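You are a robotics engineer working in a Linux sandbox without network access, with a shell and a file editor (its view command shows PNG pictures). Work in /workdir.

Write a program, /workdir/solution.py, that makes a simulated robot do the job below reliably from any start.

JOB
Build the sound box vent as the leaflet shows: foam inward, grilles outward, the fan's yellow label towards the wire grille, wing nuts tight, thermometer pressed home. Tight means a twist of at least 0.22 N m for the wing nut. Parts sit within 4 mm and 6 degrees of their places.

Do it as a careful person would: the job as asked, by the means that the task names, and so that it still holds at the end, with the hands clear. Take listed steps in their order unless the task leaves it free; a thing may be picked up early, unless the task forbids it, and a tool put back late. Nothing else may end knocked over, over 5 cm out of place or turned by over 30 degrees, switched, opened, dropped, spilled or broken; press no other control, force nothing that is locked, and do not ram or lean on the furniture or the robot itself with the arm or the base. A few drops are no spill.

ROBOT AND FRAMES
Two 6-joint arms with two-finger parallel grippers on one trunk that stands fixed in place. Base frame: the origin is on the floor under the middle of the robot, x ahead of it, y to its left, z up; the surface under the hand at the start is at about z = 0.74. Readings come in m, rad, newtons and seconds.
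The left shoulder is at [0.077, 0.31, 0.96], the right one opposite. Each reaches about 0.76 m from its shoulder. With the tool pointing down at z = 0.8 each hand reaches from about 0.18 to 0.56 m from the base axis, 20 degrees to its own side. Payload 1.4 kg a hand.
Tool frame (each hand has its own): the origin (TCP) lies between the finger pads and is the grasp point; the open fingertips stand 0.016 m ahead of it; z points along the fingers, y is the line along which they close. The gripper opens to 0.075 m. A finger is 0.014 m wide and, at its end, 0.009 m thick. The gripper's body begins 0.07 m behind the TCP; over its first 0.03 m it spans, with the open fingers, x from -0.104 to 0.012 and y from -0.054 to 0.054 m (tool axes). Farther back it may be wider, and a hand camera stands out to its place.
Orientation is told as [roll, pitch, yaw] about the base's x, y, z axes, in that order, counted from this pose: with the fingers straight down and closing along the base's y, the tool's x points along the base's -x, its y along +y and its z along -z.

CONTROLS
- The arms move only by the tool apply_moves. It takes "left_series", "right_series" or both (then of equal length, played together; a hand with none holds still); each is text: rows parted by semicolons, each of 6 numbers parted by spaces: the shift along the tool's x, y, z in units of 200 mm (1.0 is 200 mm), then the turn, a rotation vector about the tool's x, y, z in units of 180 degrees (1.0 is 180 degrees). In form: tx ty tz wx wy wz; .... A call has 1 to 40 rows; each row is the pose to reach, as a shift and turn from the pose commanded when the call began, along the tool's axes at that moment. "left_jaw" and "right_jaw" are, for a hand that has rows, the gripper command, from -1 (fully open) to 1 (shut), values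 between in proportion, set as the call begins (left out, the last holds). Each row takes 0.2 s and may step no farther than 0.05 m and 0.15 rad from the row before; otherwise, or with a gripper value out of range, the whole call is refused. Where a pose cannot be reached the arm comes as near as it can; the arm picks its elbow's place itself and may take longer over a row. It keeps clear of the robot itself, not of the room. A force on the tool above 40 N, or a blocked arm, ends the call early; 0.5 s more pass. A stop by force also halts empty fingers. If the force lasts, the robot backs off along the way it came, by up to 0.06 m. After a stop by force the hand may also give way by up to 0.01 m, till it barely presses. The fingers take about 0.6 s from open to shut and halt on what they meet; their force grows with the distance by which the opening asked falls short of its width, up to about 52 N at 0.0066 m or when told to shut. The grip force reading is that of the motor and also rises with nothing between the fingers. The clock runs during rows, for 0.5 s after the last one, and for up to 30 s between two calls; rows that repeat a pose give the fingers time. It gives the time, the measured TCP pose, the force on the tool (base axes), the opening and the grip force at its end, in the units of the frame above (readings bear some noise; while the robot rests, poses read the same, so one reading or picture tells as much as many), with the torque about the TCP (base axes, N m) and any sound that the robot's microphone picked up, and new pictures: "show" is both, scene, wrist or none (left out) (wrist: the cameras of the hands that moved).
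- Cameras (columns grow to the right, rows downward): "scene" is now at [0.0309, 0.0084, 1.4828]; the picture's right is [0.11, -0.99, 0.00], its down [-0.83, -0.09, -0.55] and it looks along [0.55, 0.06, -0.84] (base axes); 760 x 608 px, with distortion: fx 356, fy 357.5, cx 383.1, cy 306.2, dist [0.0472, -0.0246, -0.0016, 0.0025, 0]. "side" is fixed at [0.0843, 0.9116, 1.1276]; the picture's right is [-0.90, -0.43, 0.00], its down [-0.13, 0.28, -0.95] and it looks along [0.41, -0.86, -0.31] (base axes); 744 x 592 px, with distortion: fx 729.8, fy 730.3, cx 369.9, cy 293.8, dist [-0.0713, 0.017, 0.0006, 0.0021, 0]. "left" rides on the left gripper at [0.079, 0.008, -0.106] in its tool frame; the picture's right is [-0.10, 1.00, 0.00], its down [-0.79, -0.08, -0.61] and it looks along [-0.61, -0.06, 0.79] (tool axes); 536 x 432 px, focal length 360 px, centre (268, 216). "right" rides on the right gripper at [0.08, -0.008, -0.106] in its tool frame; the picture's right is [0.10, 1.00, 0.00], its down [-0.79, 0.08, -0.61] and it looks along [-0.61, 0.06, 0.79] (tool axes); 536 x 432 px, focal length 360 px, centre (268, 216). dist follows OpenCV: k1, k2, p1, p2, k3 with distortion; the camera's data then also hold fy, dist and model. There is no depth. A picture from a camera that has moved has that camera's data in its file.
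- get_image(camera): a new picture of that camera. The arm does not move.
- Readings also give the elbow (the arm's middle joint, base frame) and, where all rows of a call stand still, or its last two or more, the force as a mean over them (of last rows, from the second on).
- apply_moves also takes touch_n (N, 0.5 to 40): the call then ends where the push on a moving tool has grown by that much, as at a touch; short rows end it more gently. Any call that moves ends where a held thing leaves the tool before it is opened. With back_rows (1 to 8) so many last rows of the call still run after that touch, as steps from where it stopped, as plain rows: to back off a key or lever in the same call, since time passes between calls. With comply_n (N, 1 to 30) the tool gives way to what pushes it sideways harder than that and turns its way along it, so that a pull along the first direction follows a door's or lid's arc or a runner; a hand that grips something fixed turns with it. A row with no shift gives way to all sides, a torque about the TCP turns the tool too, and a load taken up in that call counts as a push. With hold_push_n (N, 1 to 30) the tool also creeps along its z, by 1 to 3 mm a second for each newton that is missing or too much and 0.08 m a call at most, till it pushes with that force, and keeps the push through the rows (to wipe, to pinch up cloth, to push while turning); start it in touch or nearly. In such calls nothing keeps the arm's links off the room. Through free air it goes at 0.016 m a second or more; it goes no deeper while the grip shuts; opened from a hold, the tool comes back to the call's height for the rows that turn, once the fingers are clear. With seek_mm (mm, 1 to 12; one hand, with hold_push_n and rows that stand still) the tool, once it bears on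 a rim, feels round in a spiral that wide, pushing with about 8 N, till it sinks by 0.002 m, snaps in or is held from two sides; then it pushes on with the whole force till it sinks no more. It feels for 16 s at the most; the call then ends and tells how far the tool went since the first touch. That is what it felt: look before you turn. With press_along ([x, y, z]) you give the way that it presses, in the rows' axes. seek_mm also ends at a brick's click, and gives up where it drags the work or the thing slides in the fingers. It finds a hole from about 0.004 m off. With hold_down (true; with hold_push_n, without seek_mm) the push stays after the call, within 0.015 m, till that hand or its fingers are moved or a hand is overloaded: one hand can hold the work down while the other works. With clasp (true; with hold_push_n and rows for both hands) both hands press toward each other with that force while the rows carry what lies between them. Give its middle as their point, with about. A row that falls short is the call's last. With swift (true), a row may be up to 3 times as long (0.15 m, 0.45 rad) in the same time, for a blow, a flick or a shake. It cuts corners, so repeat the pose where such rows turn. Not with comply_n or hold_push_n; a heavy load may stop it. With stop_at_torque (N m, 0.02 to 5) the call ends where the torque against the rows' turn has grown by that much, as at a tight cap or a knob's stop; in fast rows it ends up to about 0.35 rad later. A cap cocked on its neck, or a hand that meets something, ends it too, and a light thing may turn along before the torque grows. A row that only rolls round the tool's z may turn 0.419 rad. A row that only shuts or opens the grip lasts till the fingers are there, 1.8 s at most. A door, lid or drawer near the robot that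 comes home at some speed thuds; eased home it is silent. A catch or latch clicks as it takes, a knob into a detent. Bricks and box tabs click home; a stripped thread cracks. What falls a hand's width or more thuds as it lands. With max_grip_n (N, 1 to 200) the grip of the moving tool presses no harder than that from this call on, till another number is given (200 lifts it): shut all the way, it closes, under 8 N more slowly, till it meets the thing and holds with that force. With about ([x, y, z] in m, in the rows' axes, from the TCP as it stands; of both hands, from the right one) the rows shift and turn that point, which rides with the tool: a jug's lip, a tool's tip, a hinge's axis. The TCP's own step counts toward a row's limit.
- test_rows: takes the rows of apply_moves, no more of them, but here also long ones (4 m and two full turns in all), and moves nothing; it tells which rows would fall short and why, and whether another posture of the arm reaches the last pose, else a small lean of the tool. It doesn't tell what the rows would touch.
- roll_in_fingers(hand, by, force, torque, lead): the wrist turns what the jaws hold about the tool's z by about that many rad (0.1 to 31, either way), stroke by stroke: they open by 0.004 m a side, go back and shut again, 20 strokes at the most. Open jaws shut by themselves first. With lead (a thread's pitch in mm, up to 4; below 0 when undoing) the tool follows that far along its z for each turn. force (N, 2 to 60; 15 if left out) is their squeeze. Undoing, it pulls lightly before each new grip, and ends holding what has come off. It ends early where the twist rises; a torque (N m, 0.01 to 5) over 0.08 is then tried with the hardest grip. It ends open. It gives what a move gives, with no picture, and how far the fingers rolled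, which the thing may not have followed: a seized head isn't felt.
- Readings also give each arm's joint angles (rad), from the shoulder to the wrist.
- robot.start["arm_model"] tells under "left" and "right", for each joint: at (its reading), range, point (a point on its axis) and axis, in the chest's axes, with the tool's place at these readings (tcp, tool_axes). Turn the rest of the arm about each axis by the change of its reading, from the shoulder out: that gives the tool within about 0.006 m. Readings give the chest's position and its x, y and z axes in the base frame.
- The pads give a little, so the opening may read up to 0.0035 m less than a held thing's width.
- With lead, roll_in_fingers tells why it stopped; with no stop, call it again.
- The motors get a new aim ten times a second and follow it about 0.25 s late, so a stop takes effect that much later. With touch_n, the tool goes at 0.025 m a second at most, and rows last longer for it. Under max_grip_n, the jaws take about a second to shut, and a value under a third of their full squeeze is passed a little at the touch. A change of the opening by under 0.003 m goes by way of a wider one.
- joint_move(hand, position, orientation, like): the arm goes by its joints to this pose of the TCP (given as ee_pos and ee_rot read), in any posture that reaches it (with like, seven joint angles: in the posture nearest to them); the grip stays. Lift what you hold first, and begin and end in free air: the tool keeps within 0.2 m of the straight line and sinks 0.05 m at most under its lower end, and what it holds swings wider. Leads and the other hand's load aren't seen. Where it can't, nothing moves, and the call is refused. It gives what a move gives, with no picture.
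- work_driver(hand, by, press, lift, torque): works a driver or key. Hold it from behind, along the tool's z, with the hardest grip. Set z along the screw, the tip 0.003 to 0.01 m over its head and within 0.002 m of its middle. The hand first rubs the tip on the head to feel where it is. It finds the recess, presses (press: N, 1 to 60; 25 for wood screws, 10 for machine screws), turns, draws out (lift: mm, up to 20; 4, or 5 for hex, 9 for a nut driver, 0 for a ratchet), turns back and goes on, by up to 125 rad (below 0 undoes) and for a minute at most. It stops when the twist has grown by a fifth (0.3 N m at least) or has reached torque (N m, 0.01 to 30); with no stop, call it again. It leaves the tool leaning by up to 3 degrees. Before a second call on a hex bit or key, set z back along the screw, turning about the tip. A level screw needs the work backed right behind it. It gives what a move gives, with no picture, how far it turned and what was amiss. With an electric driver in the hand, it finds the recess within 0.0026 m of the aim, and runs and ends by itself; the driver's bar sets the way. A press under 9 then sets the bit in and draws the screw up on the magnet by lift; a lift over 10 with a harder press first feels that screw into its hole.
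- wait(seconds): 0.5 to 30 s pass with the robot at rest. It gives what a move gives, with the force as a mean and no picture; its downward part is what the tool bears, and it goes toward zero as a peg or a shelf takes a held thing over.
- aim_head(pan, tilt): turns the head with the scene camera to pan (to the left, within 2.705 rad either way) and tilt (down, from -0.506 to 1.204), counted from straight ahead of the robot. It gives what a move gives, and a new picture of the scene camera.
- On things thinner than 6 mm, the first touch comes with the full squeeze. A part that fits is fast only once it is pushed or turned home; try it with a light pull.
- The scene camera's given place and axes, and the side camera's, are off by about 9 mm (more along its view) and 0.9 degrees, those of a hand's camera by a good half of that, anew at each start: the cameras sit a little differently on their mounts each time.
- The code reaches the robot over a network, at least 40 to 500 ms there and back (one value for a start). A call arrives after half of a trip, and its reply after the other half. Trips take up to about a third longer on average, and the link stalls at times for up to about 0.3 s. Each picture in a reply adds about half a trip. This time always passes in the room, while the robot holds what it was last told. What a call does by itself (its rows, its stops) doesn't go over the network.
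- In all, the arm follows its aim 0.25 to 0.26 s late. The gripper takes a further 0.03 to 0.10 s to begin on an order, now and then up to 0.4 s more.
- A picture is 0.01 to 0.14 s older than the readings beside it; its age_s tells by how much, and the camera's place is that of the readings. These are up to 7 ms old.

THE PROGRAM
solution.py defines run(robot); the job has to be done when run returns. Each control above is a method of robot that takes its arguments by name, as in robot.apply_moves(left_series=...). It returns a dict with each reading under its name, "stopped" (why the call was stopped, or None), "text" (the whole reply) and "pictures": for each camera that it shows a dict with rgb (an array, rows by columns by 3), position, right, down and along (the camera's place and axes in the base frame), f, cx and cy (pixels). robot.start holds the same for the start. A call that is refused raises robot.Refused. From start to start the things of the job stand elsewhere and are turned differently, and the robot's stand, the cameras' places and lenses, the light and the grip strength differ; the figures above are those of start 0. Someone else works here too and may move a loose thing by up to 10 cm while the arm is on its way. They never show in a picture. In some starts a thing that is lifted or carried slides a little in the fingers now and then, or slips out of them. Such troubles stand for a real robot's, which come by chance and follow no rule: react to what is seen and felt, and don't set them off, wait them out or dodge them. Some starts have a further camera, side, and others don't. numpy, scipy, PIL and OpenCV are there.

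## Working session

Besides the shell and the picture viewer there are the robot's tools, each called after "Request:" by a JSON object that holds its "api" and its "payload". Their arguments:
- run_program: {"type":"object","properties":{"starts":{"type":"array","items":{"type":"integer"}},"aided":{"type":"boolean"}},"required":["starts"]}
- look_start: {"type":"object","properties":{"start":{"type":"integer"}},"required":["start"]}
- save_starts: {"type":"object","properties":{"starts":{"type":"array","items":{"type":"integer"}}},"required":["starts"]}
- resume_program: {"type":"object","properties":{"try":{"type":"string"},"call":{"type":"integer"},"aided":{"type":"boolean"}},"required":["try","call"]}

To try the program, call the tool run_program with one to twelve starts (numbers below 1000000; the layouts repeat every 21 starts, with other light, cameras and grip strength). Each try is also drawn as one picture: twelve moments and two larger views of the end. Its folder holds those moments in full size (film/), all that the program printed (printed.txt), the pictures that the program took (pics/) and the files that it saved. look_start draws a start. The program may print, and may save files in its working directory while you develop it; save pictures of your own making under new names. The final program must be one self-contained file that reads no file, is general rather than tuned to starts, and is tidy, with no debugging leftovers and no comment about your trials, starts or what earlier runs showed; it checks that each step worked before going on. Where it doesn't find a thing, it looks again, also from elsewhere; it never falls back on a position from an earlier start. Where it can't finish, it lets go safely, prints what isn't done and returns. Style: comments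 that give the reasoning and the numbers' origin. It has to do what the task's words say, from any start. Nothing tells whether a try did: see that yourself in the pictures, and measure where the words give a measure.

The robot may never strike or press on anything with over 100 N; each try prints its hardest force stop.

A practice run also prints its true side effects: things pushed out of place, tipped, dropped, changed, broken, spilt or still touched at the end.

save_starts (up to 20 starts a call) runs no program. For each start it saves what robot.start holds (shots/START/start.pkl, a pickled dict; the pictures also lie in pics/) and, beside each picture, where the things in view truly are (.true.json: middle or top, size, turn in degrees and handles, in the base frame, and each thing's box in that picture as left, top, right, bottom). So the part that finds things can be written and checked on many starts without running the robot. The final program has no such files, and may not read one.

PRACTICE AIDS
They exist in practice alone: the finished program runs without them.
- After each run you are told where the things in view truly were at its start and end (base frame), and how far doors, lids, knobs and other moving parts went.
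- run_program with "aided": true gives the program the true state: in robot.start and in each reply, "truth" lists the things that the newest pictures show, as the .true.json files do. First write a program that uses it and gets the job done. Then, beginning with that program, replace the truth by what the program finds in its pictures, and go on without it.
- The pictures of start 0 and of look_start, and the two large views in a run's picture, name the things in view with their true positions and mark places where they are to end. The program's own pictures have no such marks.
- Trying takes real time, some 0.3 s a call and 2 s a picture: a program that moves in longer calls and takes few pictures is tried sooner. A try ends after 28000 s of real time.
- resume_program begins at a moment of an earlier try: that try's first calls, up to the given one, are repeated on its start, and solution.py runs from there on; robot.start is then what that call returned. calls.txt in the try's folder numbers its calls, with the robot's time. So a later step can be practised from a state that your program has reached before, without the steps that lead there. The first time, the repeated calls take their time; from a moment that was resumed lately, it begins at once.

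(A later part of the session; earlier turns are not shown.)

View /workdir/tmp/a.png

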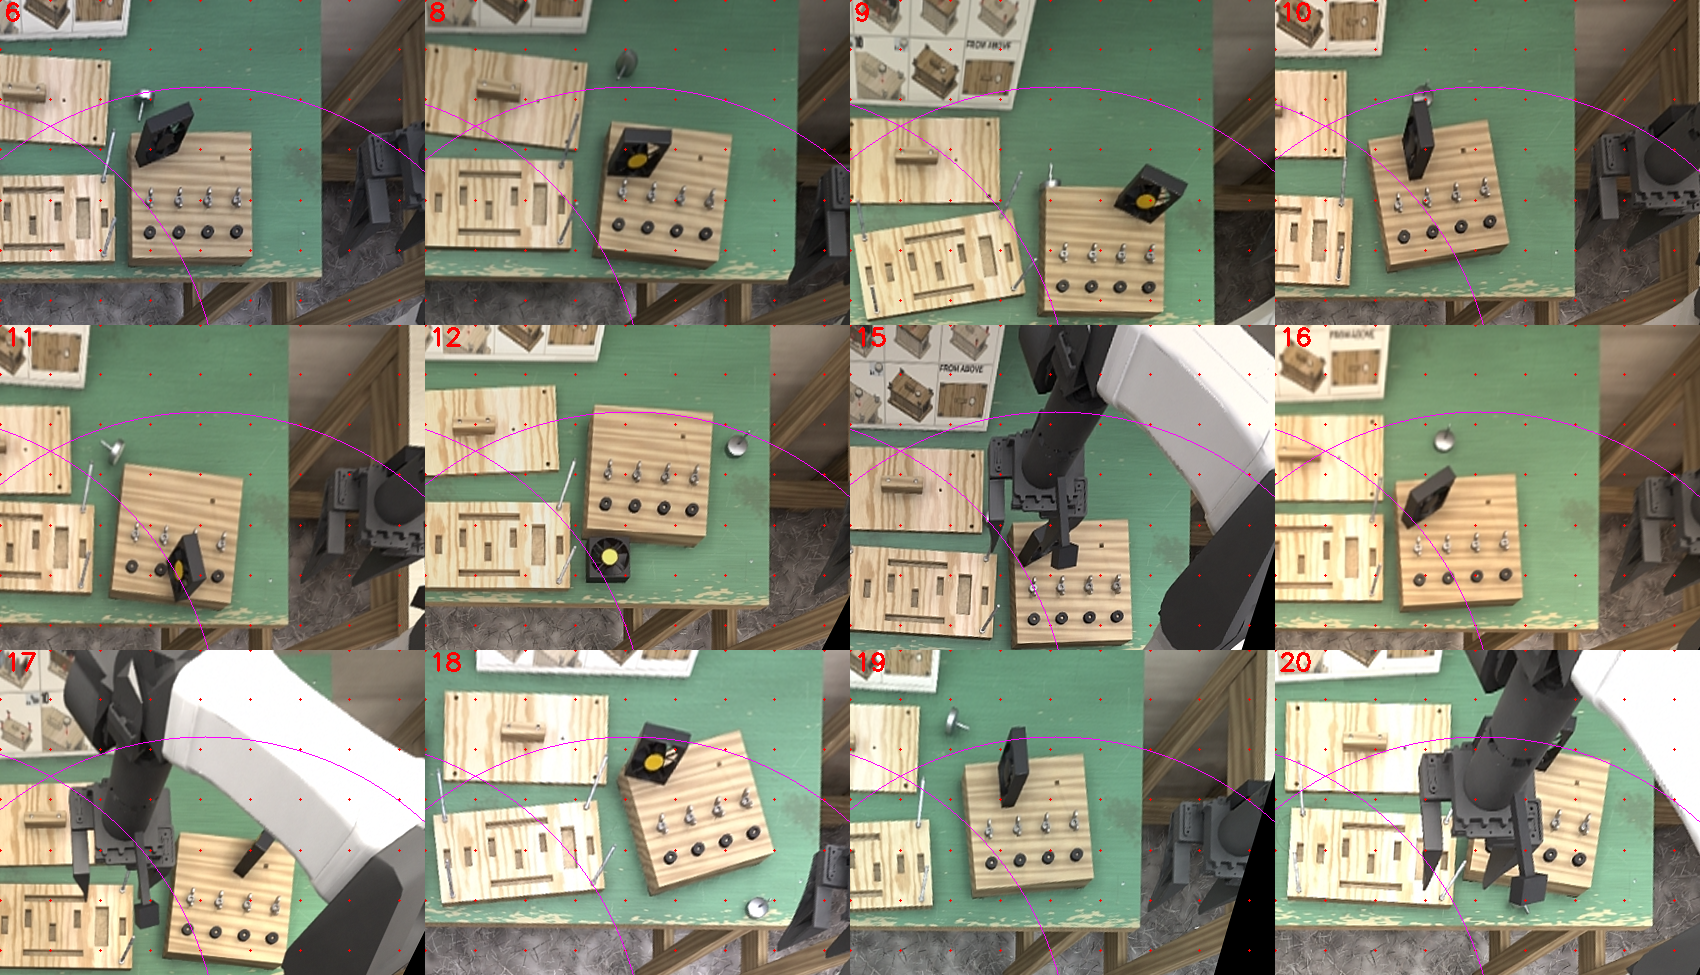

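```bash
cd /workdir; wc -l dev/k?.py dev/xlog.py dev/mock.py; cat mk.sh mockall.sh; cat dev/k0.py
```

```text
   140 dev/k0.py
   518 dev/k1.py
    61 dev/k2.py
   268 dev/k3.py
   257 dev/k4.py
   235 dev/k5.py
   510 dev/k6.py
   213 dev/k7.py
    75 dev/xlog.py
    88 dev/mock.py
  2365 total
#!/bin/bash
# mk.sh LAST [try call]
cd /workdir; cat dev/k[0-9].py dev/xlog.py > solution.py
echo "LAST = ${1:-99}" >> solution.py
if [ -n "$2" ]; then echo "RESUME = ('$2', $3)" >> solution.py; else echo "RESUME = None" >> solution.py; fi
python -c "import ast;ast.parse(open('solution.py').read())"
#!/bin/bash
# mockall.sh verbose layouts...
cd /workdir; export OMP_NUM_THREADS=1 OPENBLAS_NUM_THREADS=1; V=$1; shift
printf '%s\n' "$@" | xargs -P2 -I{} sh -c "python dev/mock.py $V {} > tmp/mock_{}.txt 2>&1"
for l in "$@"; do tail -1 tmp/mock_$l.txt | cut -c1-330; done
import collections
import contextlib
import functools
import itertools
import math

import cv2
import numpy as np
from scipy.spatial import ConvexHull
from scipy.spatial.transform import Rotation

DEG = math.pi / 180
DOWN = np.diag([-1.0, 1.0, -1.0])
SIDE = {"left": 1.0, "right": -1.0}


def unit(v):
    v = np.asarray(v, float)
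    return v / np.maximum(np.linalg.norm(v, axis=-1, keepdims=True), 1e-12)


def turn(axis, angle):
    """Rotation matrices about a coordinate axis (0, 1, 2), for any array of angles."""
    angle = np.asarray(angle, float)
    i, j = (axis + 1) % 3, (axis + 2) % 3
    R = np.zeros(angle.shape + (3, 3))
    R[..., axis, axis] = 1
    R[..., i, i] = R[..., j, j] = np.cos(angle)
    R[..., j, i] = np.sin(angle)
    R[..., i, j] = -R[..., j, i]
    return R


def rotvec(R):
    return Rotation.from_matrix(R).as_rotvec()


def pose(p=(0, 0, 0), R=None):
    p = np.asarray(p, float)
    R = np.eye(3) if R is None else np.asarray(R, float)
    T = np.zeros(np.broadcast_shapes(p.shape[:-1], R.shape[:-2]) + (4, 4))
    T[..., :3, :3], T[..., :3, 3], T[..., 3, 3] = R, p, 1
    return T


def flat_pose(x, y, z, yaw):
    return pose(np.stack(np.broadcast_arrays(x, y, z), -1), turn(2, yaw))


def up(height):
    return flat_pose(0, 0, height, 0)


def inv(T):
    Rt = np.swapaxes(T[..., :3, :3], -1, -2)
    return pose(-(Rt @ T[..., :3, 3:])[..., 0], Rt)


def carry(T, P):
    """Points P (n, 3) moved by the pose or poses T."""
    return np.asarray(P, float) @ np.swapaxes(T[..., :3, :3], -1, -2) + (T[..., None, :3, 3] if np.ndim(P) > 1 else T[..., :3, 3])


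def nudge(d):
    """The pose for a shift d[:3] and a rotation vector d[3:]."""
    d = np.asarray(d, float)
    return pose(d[..., :3], Rotation.from_rotvec(d[..., 3:]).as_matrix())


def gap(A, B):
    """Shift and rotation vector that lead from A to B, in A's axes."""
    D = inv(A) @ B
    return np.concatenate([D[..., :3, 3], rotvec(D[..., :3, :3])], -1)


def yaw_of(T):
    return math.atan2(T[1, 0], T[0, 0])


def wrap(a, period=2 * math.pi):
    return (a + period / 2) % period - period / 2


def tool_pose(p, pitch=0.0, yaw=0.0, roll=0.0):
    return pose(p, turn(2, yaw) @ turn(1, pitch) @ turn(0, roll) @ DOWN)


# Links and joint ranges as robot.start["arm_model"] gives them. The joint vector used here is
# (azimuth, shoulder, elbow, wrist pitch, wrist roll, tool spin), with the same signs for both arms.
UPPER, FORE, FORE_BEND = 0.264, math.hypot(0.245, 0.06), math.atan2(0.06, 0.245)
WRIST, TCP_OFFSET = 0.074, np.array([0.044, 0.0, 0.1663])
JOINT_AXES = [2, 1, 1, 1, 0, 2]
Q_LOW = np.array([-2.5, -1.535, FORE_BEND + 0.05, -1.535, -1.535, -2.059])
Q_HIGH = np.array([2.5, 2.059, 3.054, 1.535, 1.535, 2.059])


def arm_root(hand):
    return np.array([0.06, 0.3 * SIDE[hand], 0.96])


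def arm_links(hand, q):
    """Each link's pose on the one before it, and the tool's on the last, for joint vectors q."""
    q = np.asarray(q, float)
    return [pose(arm_root(hand), turn(2, q[..., 0])),
            pose([0.02, 0, 0], turn(1, q[..., 1])),
            pose([0, 0, UPPER], turn(1, q[..., 2] - math.pi / 2 - FORE_BEND)),
            pose([FORE, 0, 0], turn(1, q[..., 3] - math.pi / 2 + FORE_BEND)),
            pose([0, 0, -WRIST], turn(0, q[..., 4])),
            pose([0, 0, 0], turn(2, q[..., 5])),
            pose(DOWN @ TCP_OFFSET, DOWN)]


def chain(hand, q):
    return list(itertools.accumulate(arm_links(hand, q), np.matmul))


def fk(hand, q):
    return chain(hand, q)[-1]


def ik(hand, T, offsets=0.0):
    """Joint vectors (elbow up, less the offsets) for tool poses T, and the least room to a joint's end (rad)."""
    R = T[..., :3, :3]
    w = T[..., :3, 3] - R @ TCP_OFFSET - arm_root(hand)
    az = np.arctan2(w[..., 1], w[..., 0])
    M = turn(2, -az) @ R @ DOWN
    tilt = np.arctan2(M[..., 0, 2], M[..., 2, 2])
    roll = -np.arcsin(np.clip(M[..., 1, 2], -1, 1))
    spin = np.arctan2(M[..., 1, 0], M[..., 1, 1])
    r = np.hypot(w[..., 0], w[..., 1]) - 0.02 + WRIST * np.sin(tilt)
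    h = w[..., 2] + WRIST * np.cos(tilt)
    c = (r * r + h * h - UPPER ** 2 - FORE ** 2) / (2 * UPPER * FORE)
    fold = np.arccos(np.clip(c, -1, 1))
    q2 = np.arctan2(r, h) - np.arctan2(FORE * np.sin(fold), UPPER + FORE * np.cos(fold))
    q3 = fold + FORE_BEND
    q = np.stack([az, q2, q3, tilt - q2 - q3 + math.pi, roll, spin], -1) - offsets
    room = np.minimum(q - Q_LOW, Q_HIGH - q)
    # Near full stretch the elbow's angle says little, so the length to spare counts, at a lever of 0.25 m.
    room[..., 2] = np.minimum((UPPER + FORE - 0.001 - np.hypot(r, h)) / 0.25, Q_HIGH[2] - q3)
    return q, room.min(-1)
```

```bash
cd /workdir; cat dev/k2.py dev/k3.py
```

```text
# ---------------------------------------------------------------------------------------------
# The kit, measured from pictures (mm). A panel's origin is the middle of its shoulder, with x along it,
# z up and its marked side (grille, foam or label) towards +y; so a seated panel's origin lies on its board.

TABLE_Z = 0.74
TALL, TAB, LID = 85, 11, 9
STUDS = [(x, y) for x in (-138, 138) for y in (-73, 73)]
STUD_TOP = 116


def slot(x, y, long, wide, across=False):
    a, b = (wide, long) if across else (long, wide)
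    return box(SLOT, (x - a / 2, x + a / 2), (y - b / 2, y + b / 2), (-1, 0.02))


def panel(material, length, tab, *faces, tall=TALL):
    return Shape(box(material, length, 12, (0, tall)), box(material, tab, 12, (-TAB, 0)), *faces)


def wing(side):
    outline = [(5, 3), (5, 8.6), (9.6, 17.2), (16.8, 17.2), (18.7, 12.2), (15.1, 5.3), (9, 3)]
    return CHROME, np.array([[side * x, y, z] for x, z in outline for y in (-1.8, 1.8)], float)


# Where the leaflet puts each panel on the floor: x, y (mm) and the way its marked side faces (degrees of yaw).
SEATS = {"baffle": [(-52, 14, 90), (-2, -14, 90), (48, 14, 90)], "fan": [(98, 0, -90)], "filter": [(-100, 0, 90)],
         "louvre": [(-140, 0, 90)], "grille": [(140, 0, -90)], "wall": [(0, 56, 180), (0, -56, 0)]}
# How the kit comes on its rack, whose shallow slots hold it 2 mm high, and on its tray.
RACKED = {"filter": [(0, 0, 0, 2)], "louvre": [(-118, 0, 180, 2)], "grille": [(118, 0, 180, 2)],
          "wall": [(0, 115, 0, 2), (0, 170, 0, 2)]}
RACK_BAFFLES = [(x, 57.3, 0, 2) for x in (-105.7, 0, 105.7)]
ON_TRAY = {kind: [(x, y, 0) for y in (82.5, 27.5, -27.5, -82.5)] for kind, x in (("buffer", -75), ("nut", -15))}
PROBE_HOLE = (72, 0)

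SHAPES = {
    "floor": Shape(box(WOOD, 320, 170, (-18, 0)), slot(98, 0, 82, 27.3, True),
                   *[slot(x, y, 121.3, 13.8) for x, y, _ in SEATS["wall"]],
                   *[slot(x, y, 37.6, 13.6, True) for kind in ("baffle", "filter", "louvre", "grille") for x, y, _ in SEATS[kind]],
                   *[rod(METAL, 5.7, (0, STUD_TOP - 0.5), at, sides=8) for at in STUDS]),
    "lid": Shape(box(WOOD, 320.5, 170.5, (0.5, LID)), box(WOOD, (-49.5, 34.5), 20.4, (LID, 29)),
                 *[rod(HOLE, 8.2, (8, LID + 0.02), at, sides=8) for at in STUDS], rod(HOLE, 5.6, (8, LID + 0.02), PROBE_HOLE, sides=8)),
    "rack": Shape(box(WOOD, 332.5, (-25, 197), (-18, 0)), *[slot(x, y, 37.6, 13.6) for x, y, *_ in RACK_BAFFLES]),
    "tray": Shape(box(WOOD, 241, 231, (-37, 0))),
    "baffle": panel(WOOD, 60, 36, *[box(DARK, 58, (6 * side, 10.5 * side), (1, 82.3)) for side in (1, -1)], tall=84.3),
    "filter": panel(BLUE, 88, 36),
    "louvre": panel(WOOD, 88, 36, rod(METAL, 74, (6, 9), (0, 42), 1), rod(OTHER, 63, (-6.02, -5), (0, 42), 1)),
    "grille": panel(WOOD, 88, 36, rod(OTHER, 72, (6, 9), (0, 42), 1), rod(OTHER, 63, (-6.02, -5), (0, 42), 1)),
    "wall": panel(WOOD, 292, 120, box(DARK, 286, (6, 10.4), (0.5, 83))),
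    "fan": Shape(box(DARK, 79.8, 24.9, (-12, 67.8)), rod(YELLOW, 32, (11, 12.47), (0, 28), 1)),
    "buffer": Shape(rod(DARK, 22, (0, 8))),
    "nut": Shape(rod(CHROME, 14, (0, 9), sides=12), wing(1), wing(-1)),
    "thermometer": Shape(rod(CHROME, 39.5, (0, 11.3), sides=20), rod(DIAL, 37, (10.5, 11.32)), rod(CHROME, 4.9, (-30, 0), sides=8)),
    "leaflet": Shape(box(PAPER, 4, 414, (0, 302))),
}
LEAFLET_LEAN = 26.6 * DEG


def place(x, y, yaw=0, z=0):
    return flat_pose(x * MM, y * MM, z * MM, yaw * DEG)


# ---------------------------------------------------------------------------------------------
# Keeping clear: boxes against boxes.

def boxes(placed):
    """The poses and half sizes of all boxes of these (poses, shape) pairs."""
    return (np.concatenate([T[..., None, :, :] @ shape.frames for T, shape in placed], -3),
            np.vstack([shape.halves for _, shape in placed]))


def clearance(movers, obstacles, cap=0.04):
    """For each of a row of poses of the moving boxes, their distance from the obstacles, up to `cap`
    (by separating axes, so never overstated; below zero where they overlap)."""
    (frames, half), (back, size) = movers, (inv(obstacles[0]), obstacles[1])
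    local = frames[..., :3, 3] @ back[:, :3, :3].reshape(-1, 3).T + back[:, :3, 3].ravel()
    beyond = np.maximum(np.abs(local) - size.ravel(), 0) ** 2
    reach = (np.linalg.norm(half, axis=1)[:, None] + cap) ** 2
    row, mover, other = np.nonzero(beyond[..., 0::3] + beyond[..., 1::3] + beyond[..., 2::3] < reach)
    D = back[other] @ frames[row, mover]
    R = D[:, :3, :3]
    own, fixed = np.swapaxes(R, 1, 2), np.broadcast_to(np.eye(3), R.shape)
    axes = unit(np.concatenate([fixed, own, np.cross(fixed[:, :, None], own[:, None]).reshape(-1, 9, 3)], 1) + 1e-9)
    apart = np.abs(axes @ D[:, :3, 3:]) - np.abs(axes) @ size[other][..., None] - np.abs(axes @ R) @ half[mover][..., None]
    result = np.full(len(frames), cap)
    np.minimum.at(result, row, apart.max((1, 2), initial=-1))
    return result


# ---------------------------------------------------------------------------------------------
# The arms: where they truly are, and how to bring them to a pose in spite of friction.

OPENING = 0.075
# A finger's cross-sections as the hand's camera shows them: height, front, back, inner and outer face (mm).
FINGER = [(15.6, 8.3, -4.2, 0, 0.6), (9.3, 6.1, -11.1, 0, 4.1), (-9.6, 6.6, -27.2, 0.6, 6.7),
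          (-49.9, 6.8, -61, 3.1, 23.2)]


def finger_shape(side):
    rings = [np.array([[f, side * i, z], [b, side * i, z], [f, side * o, z], [b, side * (i + o) / 2, z]])
             for z, f, b, i, o in FINGER]
    return Shape(*[(DARK, np.vstack(pair)) for pair in zip(rings, rings[1:])],
                 box(OTHER, (-88, 10), (2 * side, 27 * side), (-69, -48)))


def finger_bulk(side):
    """The same outline in steps, and at least as thick as the description has the finger's end."""
    return Shape(*[box(OTHER, (back, 8), (0, side * thick), z) for z, back, thick in (
        ((13, 16), -5, 8), ((8, 13), -11, 8), ((1, 8), -18, 8), ((-10, 1), -27, 8), ((-23, -10), -38, 12), ((-36, -23), -50, 18),
        ((-49, -36), -61, 23), ((-69, -49), -88, 27))])


FINGER_BULK = [finger_bulk(1), finger_bulk(-1)]
HAND_SHAPE = Shape(box(OTHER, (-104, 12), 112, (-100, -66)), rod(OTHER, 66, (-200, -100), (-44, 0), sides=8))
LINK_SHAPES = [None, Shape(box(OTHER, 70, 70, (40, 220)), box(OTHER, 110, 110, (220, 300))), Shape(box(OTHER, (-40, 280), 84, (-45, 55))),
               Shape(box(OTHER, (-40, 100), 72, (-110, 30))), None, None]
CAMERA_SHAPE = Shape(box(OTHER, 34, 34, (-32, -2)), box(OTHER, 14, (0, 75), (-70, -20)))
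# What each joint's reading may be off by, and how far it rests short of its command (degrees).
JOINT_ERROR = np.array([1.6, 0.7, 0.7, 2.5, 2.2, 4.0]) * DEG
FRICTION = np.array([0.33, 1.25, 0.85, 0.65, 0.65, 0.75]) * DEG
PLAY, JITTER = spread(3.5, 3, 0.6, 0.7), spread(0.6, 0.5, 0.12, 0.16)
HAND_MOUNT = np.array([3 * MM, 3 * MM, 6.5 * MM, 0.3 * DEG, 0.3 * DEG, 0.3 * DEG])
# About how far the hand and its load travel for a radian of each joint (m).
LEVER = np.array([0.45, 0.45, 0.35, 0.28, 0.22, 0.14])


class Trouble(Exception):
    """A step did not work; whoever catches this looks again and tries anew."""


def camera_pose(data):
    u, _, v = np.linalg.svd(np.stack([data["right"], data["down"], data["along"]], 1))
    return pose(data["position"], u @ v)


def read_pose(reply, hand):
    return pose(reply[hand + "_ee_pos"], Rotation.from_euler("xyz", reply[hand + "_ee_rot"]).as_matrix() @ DOWN)


class Arm:
    def __init__(self, rig, name):
        self.rig, self.name, self.links, world = rig, name, [], rig.world
        for axis, error, shape in zip(JOINT_AXES, JOINT_ERROR, LINK_SHAPES):
            self.links.append(Node(world, "link", (self.links or [None])[-1], None, np.eye(6)[3 + axis] * error, shape))
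        self.hand = Node(world, "hand", self.links[-1], None, PLAY, HAND_SHAPE)
        self.fingers = [Node(world, "finger", self.hand, None, np.eye(6)[1] * 0.2 * MM, finger_shape(s)) for s in (1, -1)]
        self.camera = Node(world, "camera", self.hand, None, HAND_MOUNT, CAMERA_SHAPE)
        self.grasp = Node(world, "grasp", self.hand)
        start = rig.robot.start
        self.camera.read = inv(read_pose(start, name)) @ camera_pose(start["pictures"][name])
        self.q = ik(name, read_pose(start, name))[0]
        self.command = self.q.copy()
        self.lag = np.array([-FRICTION, FRICTION])
        self.held, self.jaw = None, OPENING
        self.update(start)

    def update(self, reply):
        q = ik(self.name, read_pose(reply, self.name))[0]
        moved = np.abs(q - self.q).max()
        self.hand.fade(math.exp(-moved / (50 * DEG)), PLAY)
        self.hand.loosen(JITTER * min(moved / (0.3 * DEG), 1))
        self.q, self.width = q, reply[self.name + "_grip_width"]
        self.force = np.array(reply[self.name + "_wrist_force"])
        for node, T in zip(self.links + [self.hand], arm_links(self.name, q)):
            node.read = T
        for node, side in zip(self.fingers, (1, -1)):
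            node.read = pose([0, side * self.width / 2, 0])

    @property
    def pose(self):
        return self.hand.pose

    @property
    def offsets(self):
        return np.array([rotvec(link.T[:3, :3])[axis] for link, axis in zip(self.links, JOINT_AXES)])

    def solve(self, T):
        """The joint readings at which the tool truly has the poses T, and the room left to the joints' ends."""
        return ik(self.name, T @ inv(self.hand.T), self.offsets)

    def parts(self, T, opening):
        """The hand's parts, as (poses, shape) pairs, with the tool at the poses T."""
        fingers = [(T @ flat_pose(0, side * opening / 2, 0, 0), shape) for side, shape in zip((1, -1), FINGER_BULK)]
        return [(T, HAND_SHAPE), (T @ self.camera.read, CAMERA_SHAPE), *fingers]

    def boxes(self, q, opening=None):
        """The boxes of the arm at a row of joint readings: as it is now, or empty with this opening."""
        links = chain(self.name, q + self.offsets)
        T = links[-1] @ self.hand.T
        placed = [(link, shape) for link, shape in zip(links, LINK_SHAPES) if shape]
        if opening is None:
            opening = max(self.width, self.jaw)
            if self.held:
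                placed.append((T @ inv(self.pose) @ self.held.pose, self.held.shape))
        return boxes(placed + self.parts(T, opening))

    def route(self, goal, obstacles, margin=0.025):
        """A joint path to the goal: straight up, along the straight joint line raised over whatever
        is in its way, and straight down. On a table higher is safer, so no search is needed."""
        line = np.linspace(self.q, goal, 3 + int(np.linalg.norm((goal - self.q) * LEVER) / 0.03))
        tools, layers, stuck = fk(self.name, line + self.offsets) @ self.hand.T, [line], False
        for height in np.arange(1, 19) * 0.015:
            q, room = self.solve(up(height) @ tools)
            # Where the tool cannot rise as it is turned, the shoulder alone lifts it on.
            stuck = stuck | (room < 0.005)
            layers.append(np.where(stuck[:, None], layers[-1] - np.eye(6)[1] * 0.015 / LEVER[1], q))
        layers = np.array(layers)
        room = clearance(self.boxes(layers.reshape(-1, 6)), obstacles, margin).reshape(len(layers), -1)
        # The other hand may be overhead; then the way must stay lower.
        for top in (19, 12, 7, 3, 1):
            least = np.minimum.accumulate(room[top - 1::-1])[::-1]
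            need = (least >= least[-1] - 0.001).argmax(0)
            if least[-1].min() > 0.006 and all(room[:need[k] + 1, k].min() > min(room[0, k] - 0.005, 0.003) for k in (0, -1)):
                break
        else:
            raise Trouble("no free way")
        n = np.arange(len(line))
        level = np.max([np.interp(n, [i, j], need[[i, j]], 0, 0) for i, j in itertools.combinations(n, 2)], 0)
        across = [[np.interp(level[k], range(len(layers)), joint) for joint in layers[:, k].T] for k in n]
        # The arm follows 0.25 s late, so it rests at the two corners not to cut them.
        return list(np.vstack([layers[need[0]:0:-2, 0][::-1], across[0 if need[0] else 1:], layers[need[-1]:0:-2, -1], line[-1:]]))

    def send(self, commands, jaw=None, **options):
        """Play joint commands as rows, split where a row would step too far."""
        path, limits = [self.command], np.array([0.04, 0.14]) * (3 if options.get("swift") else 1)
        for q in commands:
            for count in itertools.count(1):
                part = np.linspace(path[-1], q, count + 1)
                poses = fk(self.name, part)
                if (np.linalg.norm(gap(poses[:-1], poses[1:]).reshape(-1, 2, 3), axis=2) <= limits).all():
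                    break
            path += list(part[1:])
        if jaw is not None:
            self.jaw = jaw
            options[self.name + "_jaw"] = float(np.clip(1 - 2 * jaw / OPENING, -1, 1))
        for first in range(1, len(path), 40):
            part = np.array(path[first:first + 40])
            rows = gap(fk(self.name, self.command), fk(self.name, part)) / np.repeat([0.2, math.pi], 3)
            options[self.name + "_series"] = "; ".join(" ".join("%.6f" % v for v in row) for row in rows)
            reply = self.rig.call("apply_moves", **options)
            self.command = self.q.copy() if reply["stopped"] else part[-1]
            if reply["stopped"]:
                break
            if "out of reach" in reply["text"]:
                self.resync()
        return reply

    def follow(self, path, touching=False, **options):
        """Move the joints' readings along a path: each command runs ahead of its joint by the friction in the
        way it goes. In free air, that friction is learnt from where the joints come to rest. A tool that is
        `touching` stays behind its path, so each joint's way is then reckoned from where it stands."""
        commands, last, ahead, way = [], self.q, self.command - self.q, np.full(6, -1)
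        learn = options.pop("learn", not touching)
        for q in path:
            since = self.q if touching else last
            moves = np.abs(q - since) > 0.04 * DEG
            way, last = np.where(moves, q > since, way), np.where(moves, q, since)
            ahead = np.where(moves, self.lag[way, range(6)], ahead)
            commands.append(np.clip(last + ahead, Q_LOW + 0.002, Q_HIGH - 0.002))
        reply = self.send(commands, **options)
        if reply["stopped"] and (learn or "left the tool" in reply["stopped"]):
            raise Trouble(reply["stopped"])
        for j in np.flatnonzero((way >= 0) & learn):
            self.lag[way[j], j] += 0.4 * np.clip(self.command[j] - self.q[j] - self.lag[way[j], j], -0.6 * DEG, 0.6 * DEG)
        return reply

    def glide(self, *poses, step=0.012, **options):
        """Move the tool through these poses along straight lines."""
        path = [self.pose]
        for T in poses:
            way = gap(path[-1], T)
            count = 2 + int(max(np.linalg.norm(way[:3]) / step, np.linalg.norm(way[3:]) / 0.1))
            path += list(path[-1] @ nudge(np.linspace(0, 1, count + 1)[1:, None] * way))
        q, room = self.solve(np.array(path[1:]))
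        if room.min() < -0.03:
            raise Trouble("out of reach")
        return self.follow(list(q), **options)

    def lift(self, height, **options):
        """Raise the tool by that much, or as far as it can go."""
        q, room = self.solve(up(np.linspace(0, height, 3 + int(height / 0.012))[1:]) @ self.pose)
        if room[0] > -0.01:
            self.follow(list(q[np.minimum.accumulate(room) > -0.01]), **options)

    def home_in(self, T, within, point=(0, 0, 0), tries=5):
        """Glide to T, and go on correcting until a point that rides with the tool is that near its place."""
        for _ in range(tries):
            miss = gap(self.pose, T)
            if max(np.linalg.norm(miss[:3] + np.cross(miss[3:], point)), 0.06 * np.linalg.norm(miss[3:])) < within:
                break
            self.glide(T)

    def resync(self):
        """Make the command known again, after the robot could not reach it."""
        T = fk(self.name, self.q)
        self.command = self.q.copy()
        self.rig.call("joint_move", hand=self.name, position=T[:3, 3].tolist(),
                      orientation=Rotation.from_matrix(T[:3, :3] @ DOWN).as_euler("xyz").tolist())

    def relax(self):
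        """Stop pressing: command each joint into the middle of its friction."""
        self.send([self.q + self.lag.mean(0)])

    def set_jaw(self, opening, **options):
        return self.send([self.command] * 2, jaw=opening, **options)


class Rig:
    """The robot and the belief about it and the room."""

    def __init__(self, robot):
        self.robot, self.world = robot, World()
        self.head = Node(self.world, "camera", None, None, 1.8 * HAND_MOUNT)
        self.arms = {name: Arm(self, name) for name in SIDE}

    def call(self, control, **arguments):
        reply = getattr(self.robot, control)(**arguments)
        if "left_ee_pos" in reply:
            for arm in self.arms.values():
                arm.update(reply)
        return reply

    def picture(self, camera):
        data = self.call("get_image", camera=camera)["pictures"][camera]
        if camera in self.arms:
            return Picture(data, self.arms[camera].camera)
        self.head.read = camera_pose(data)
        return Picture(data, self.head)
```

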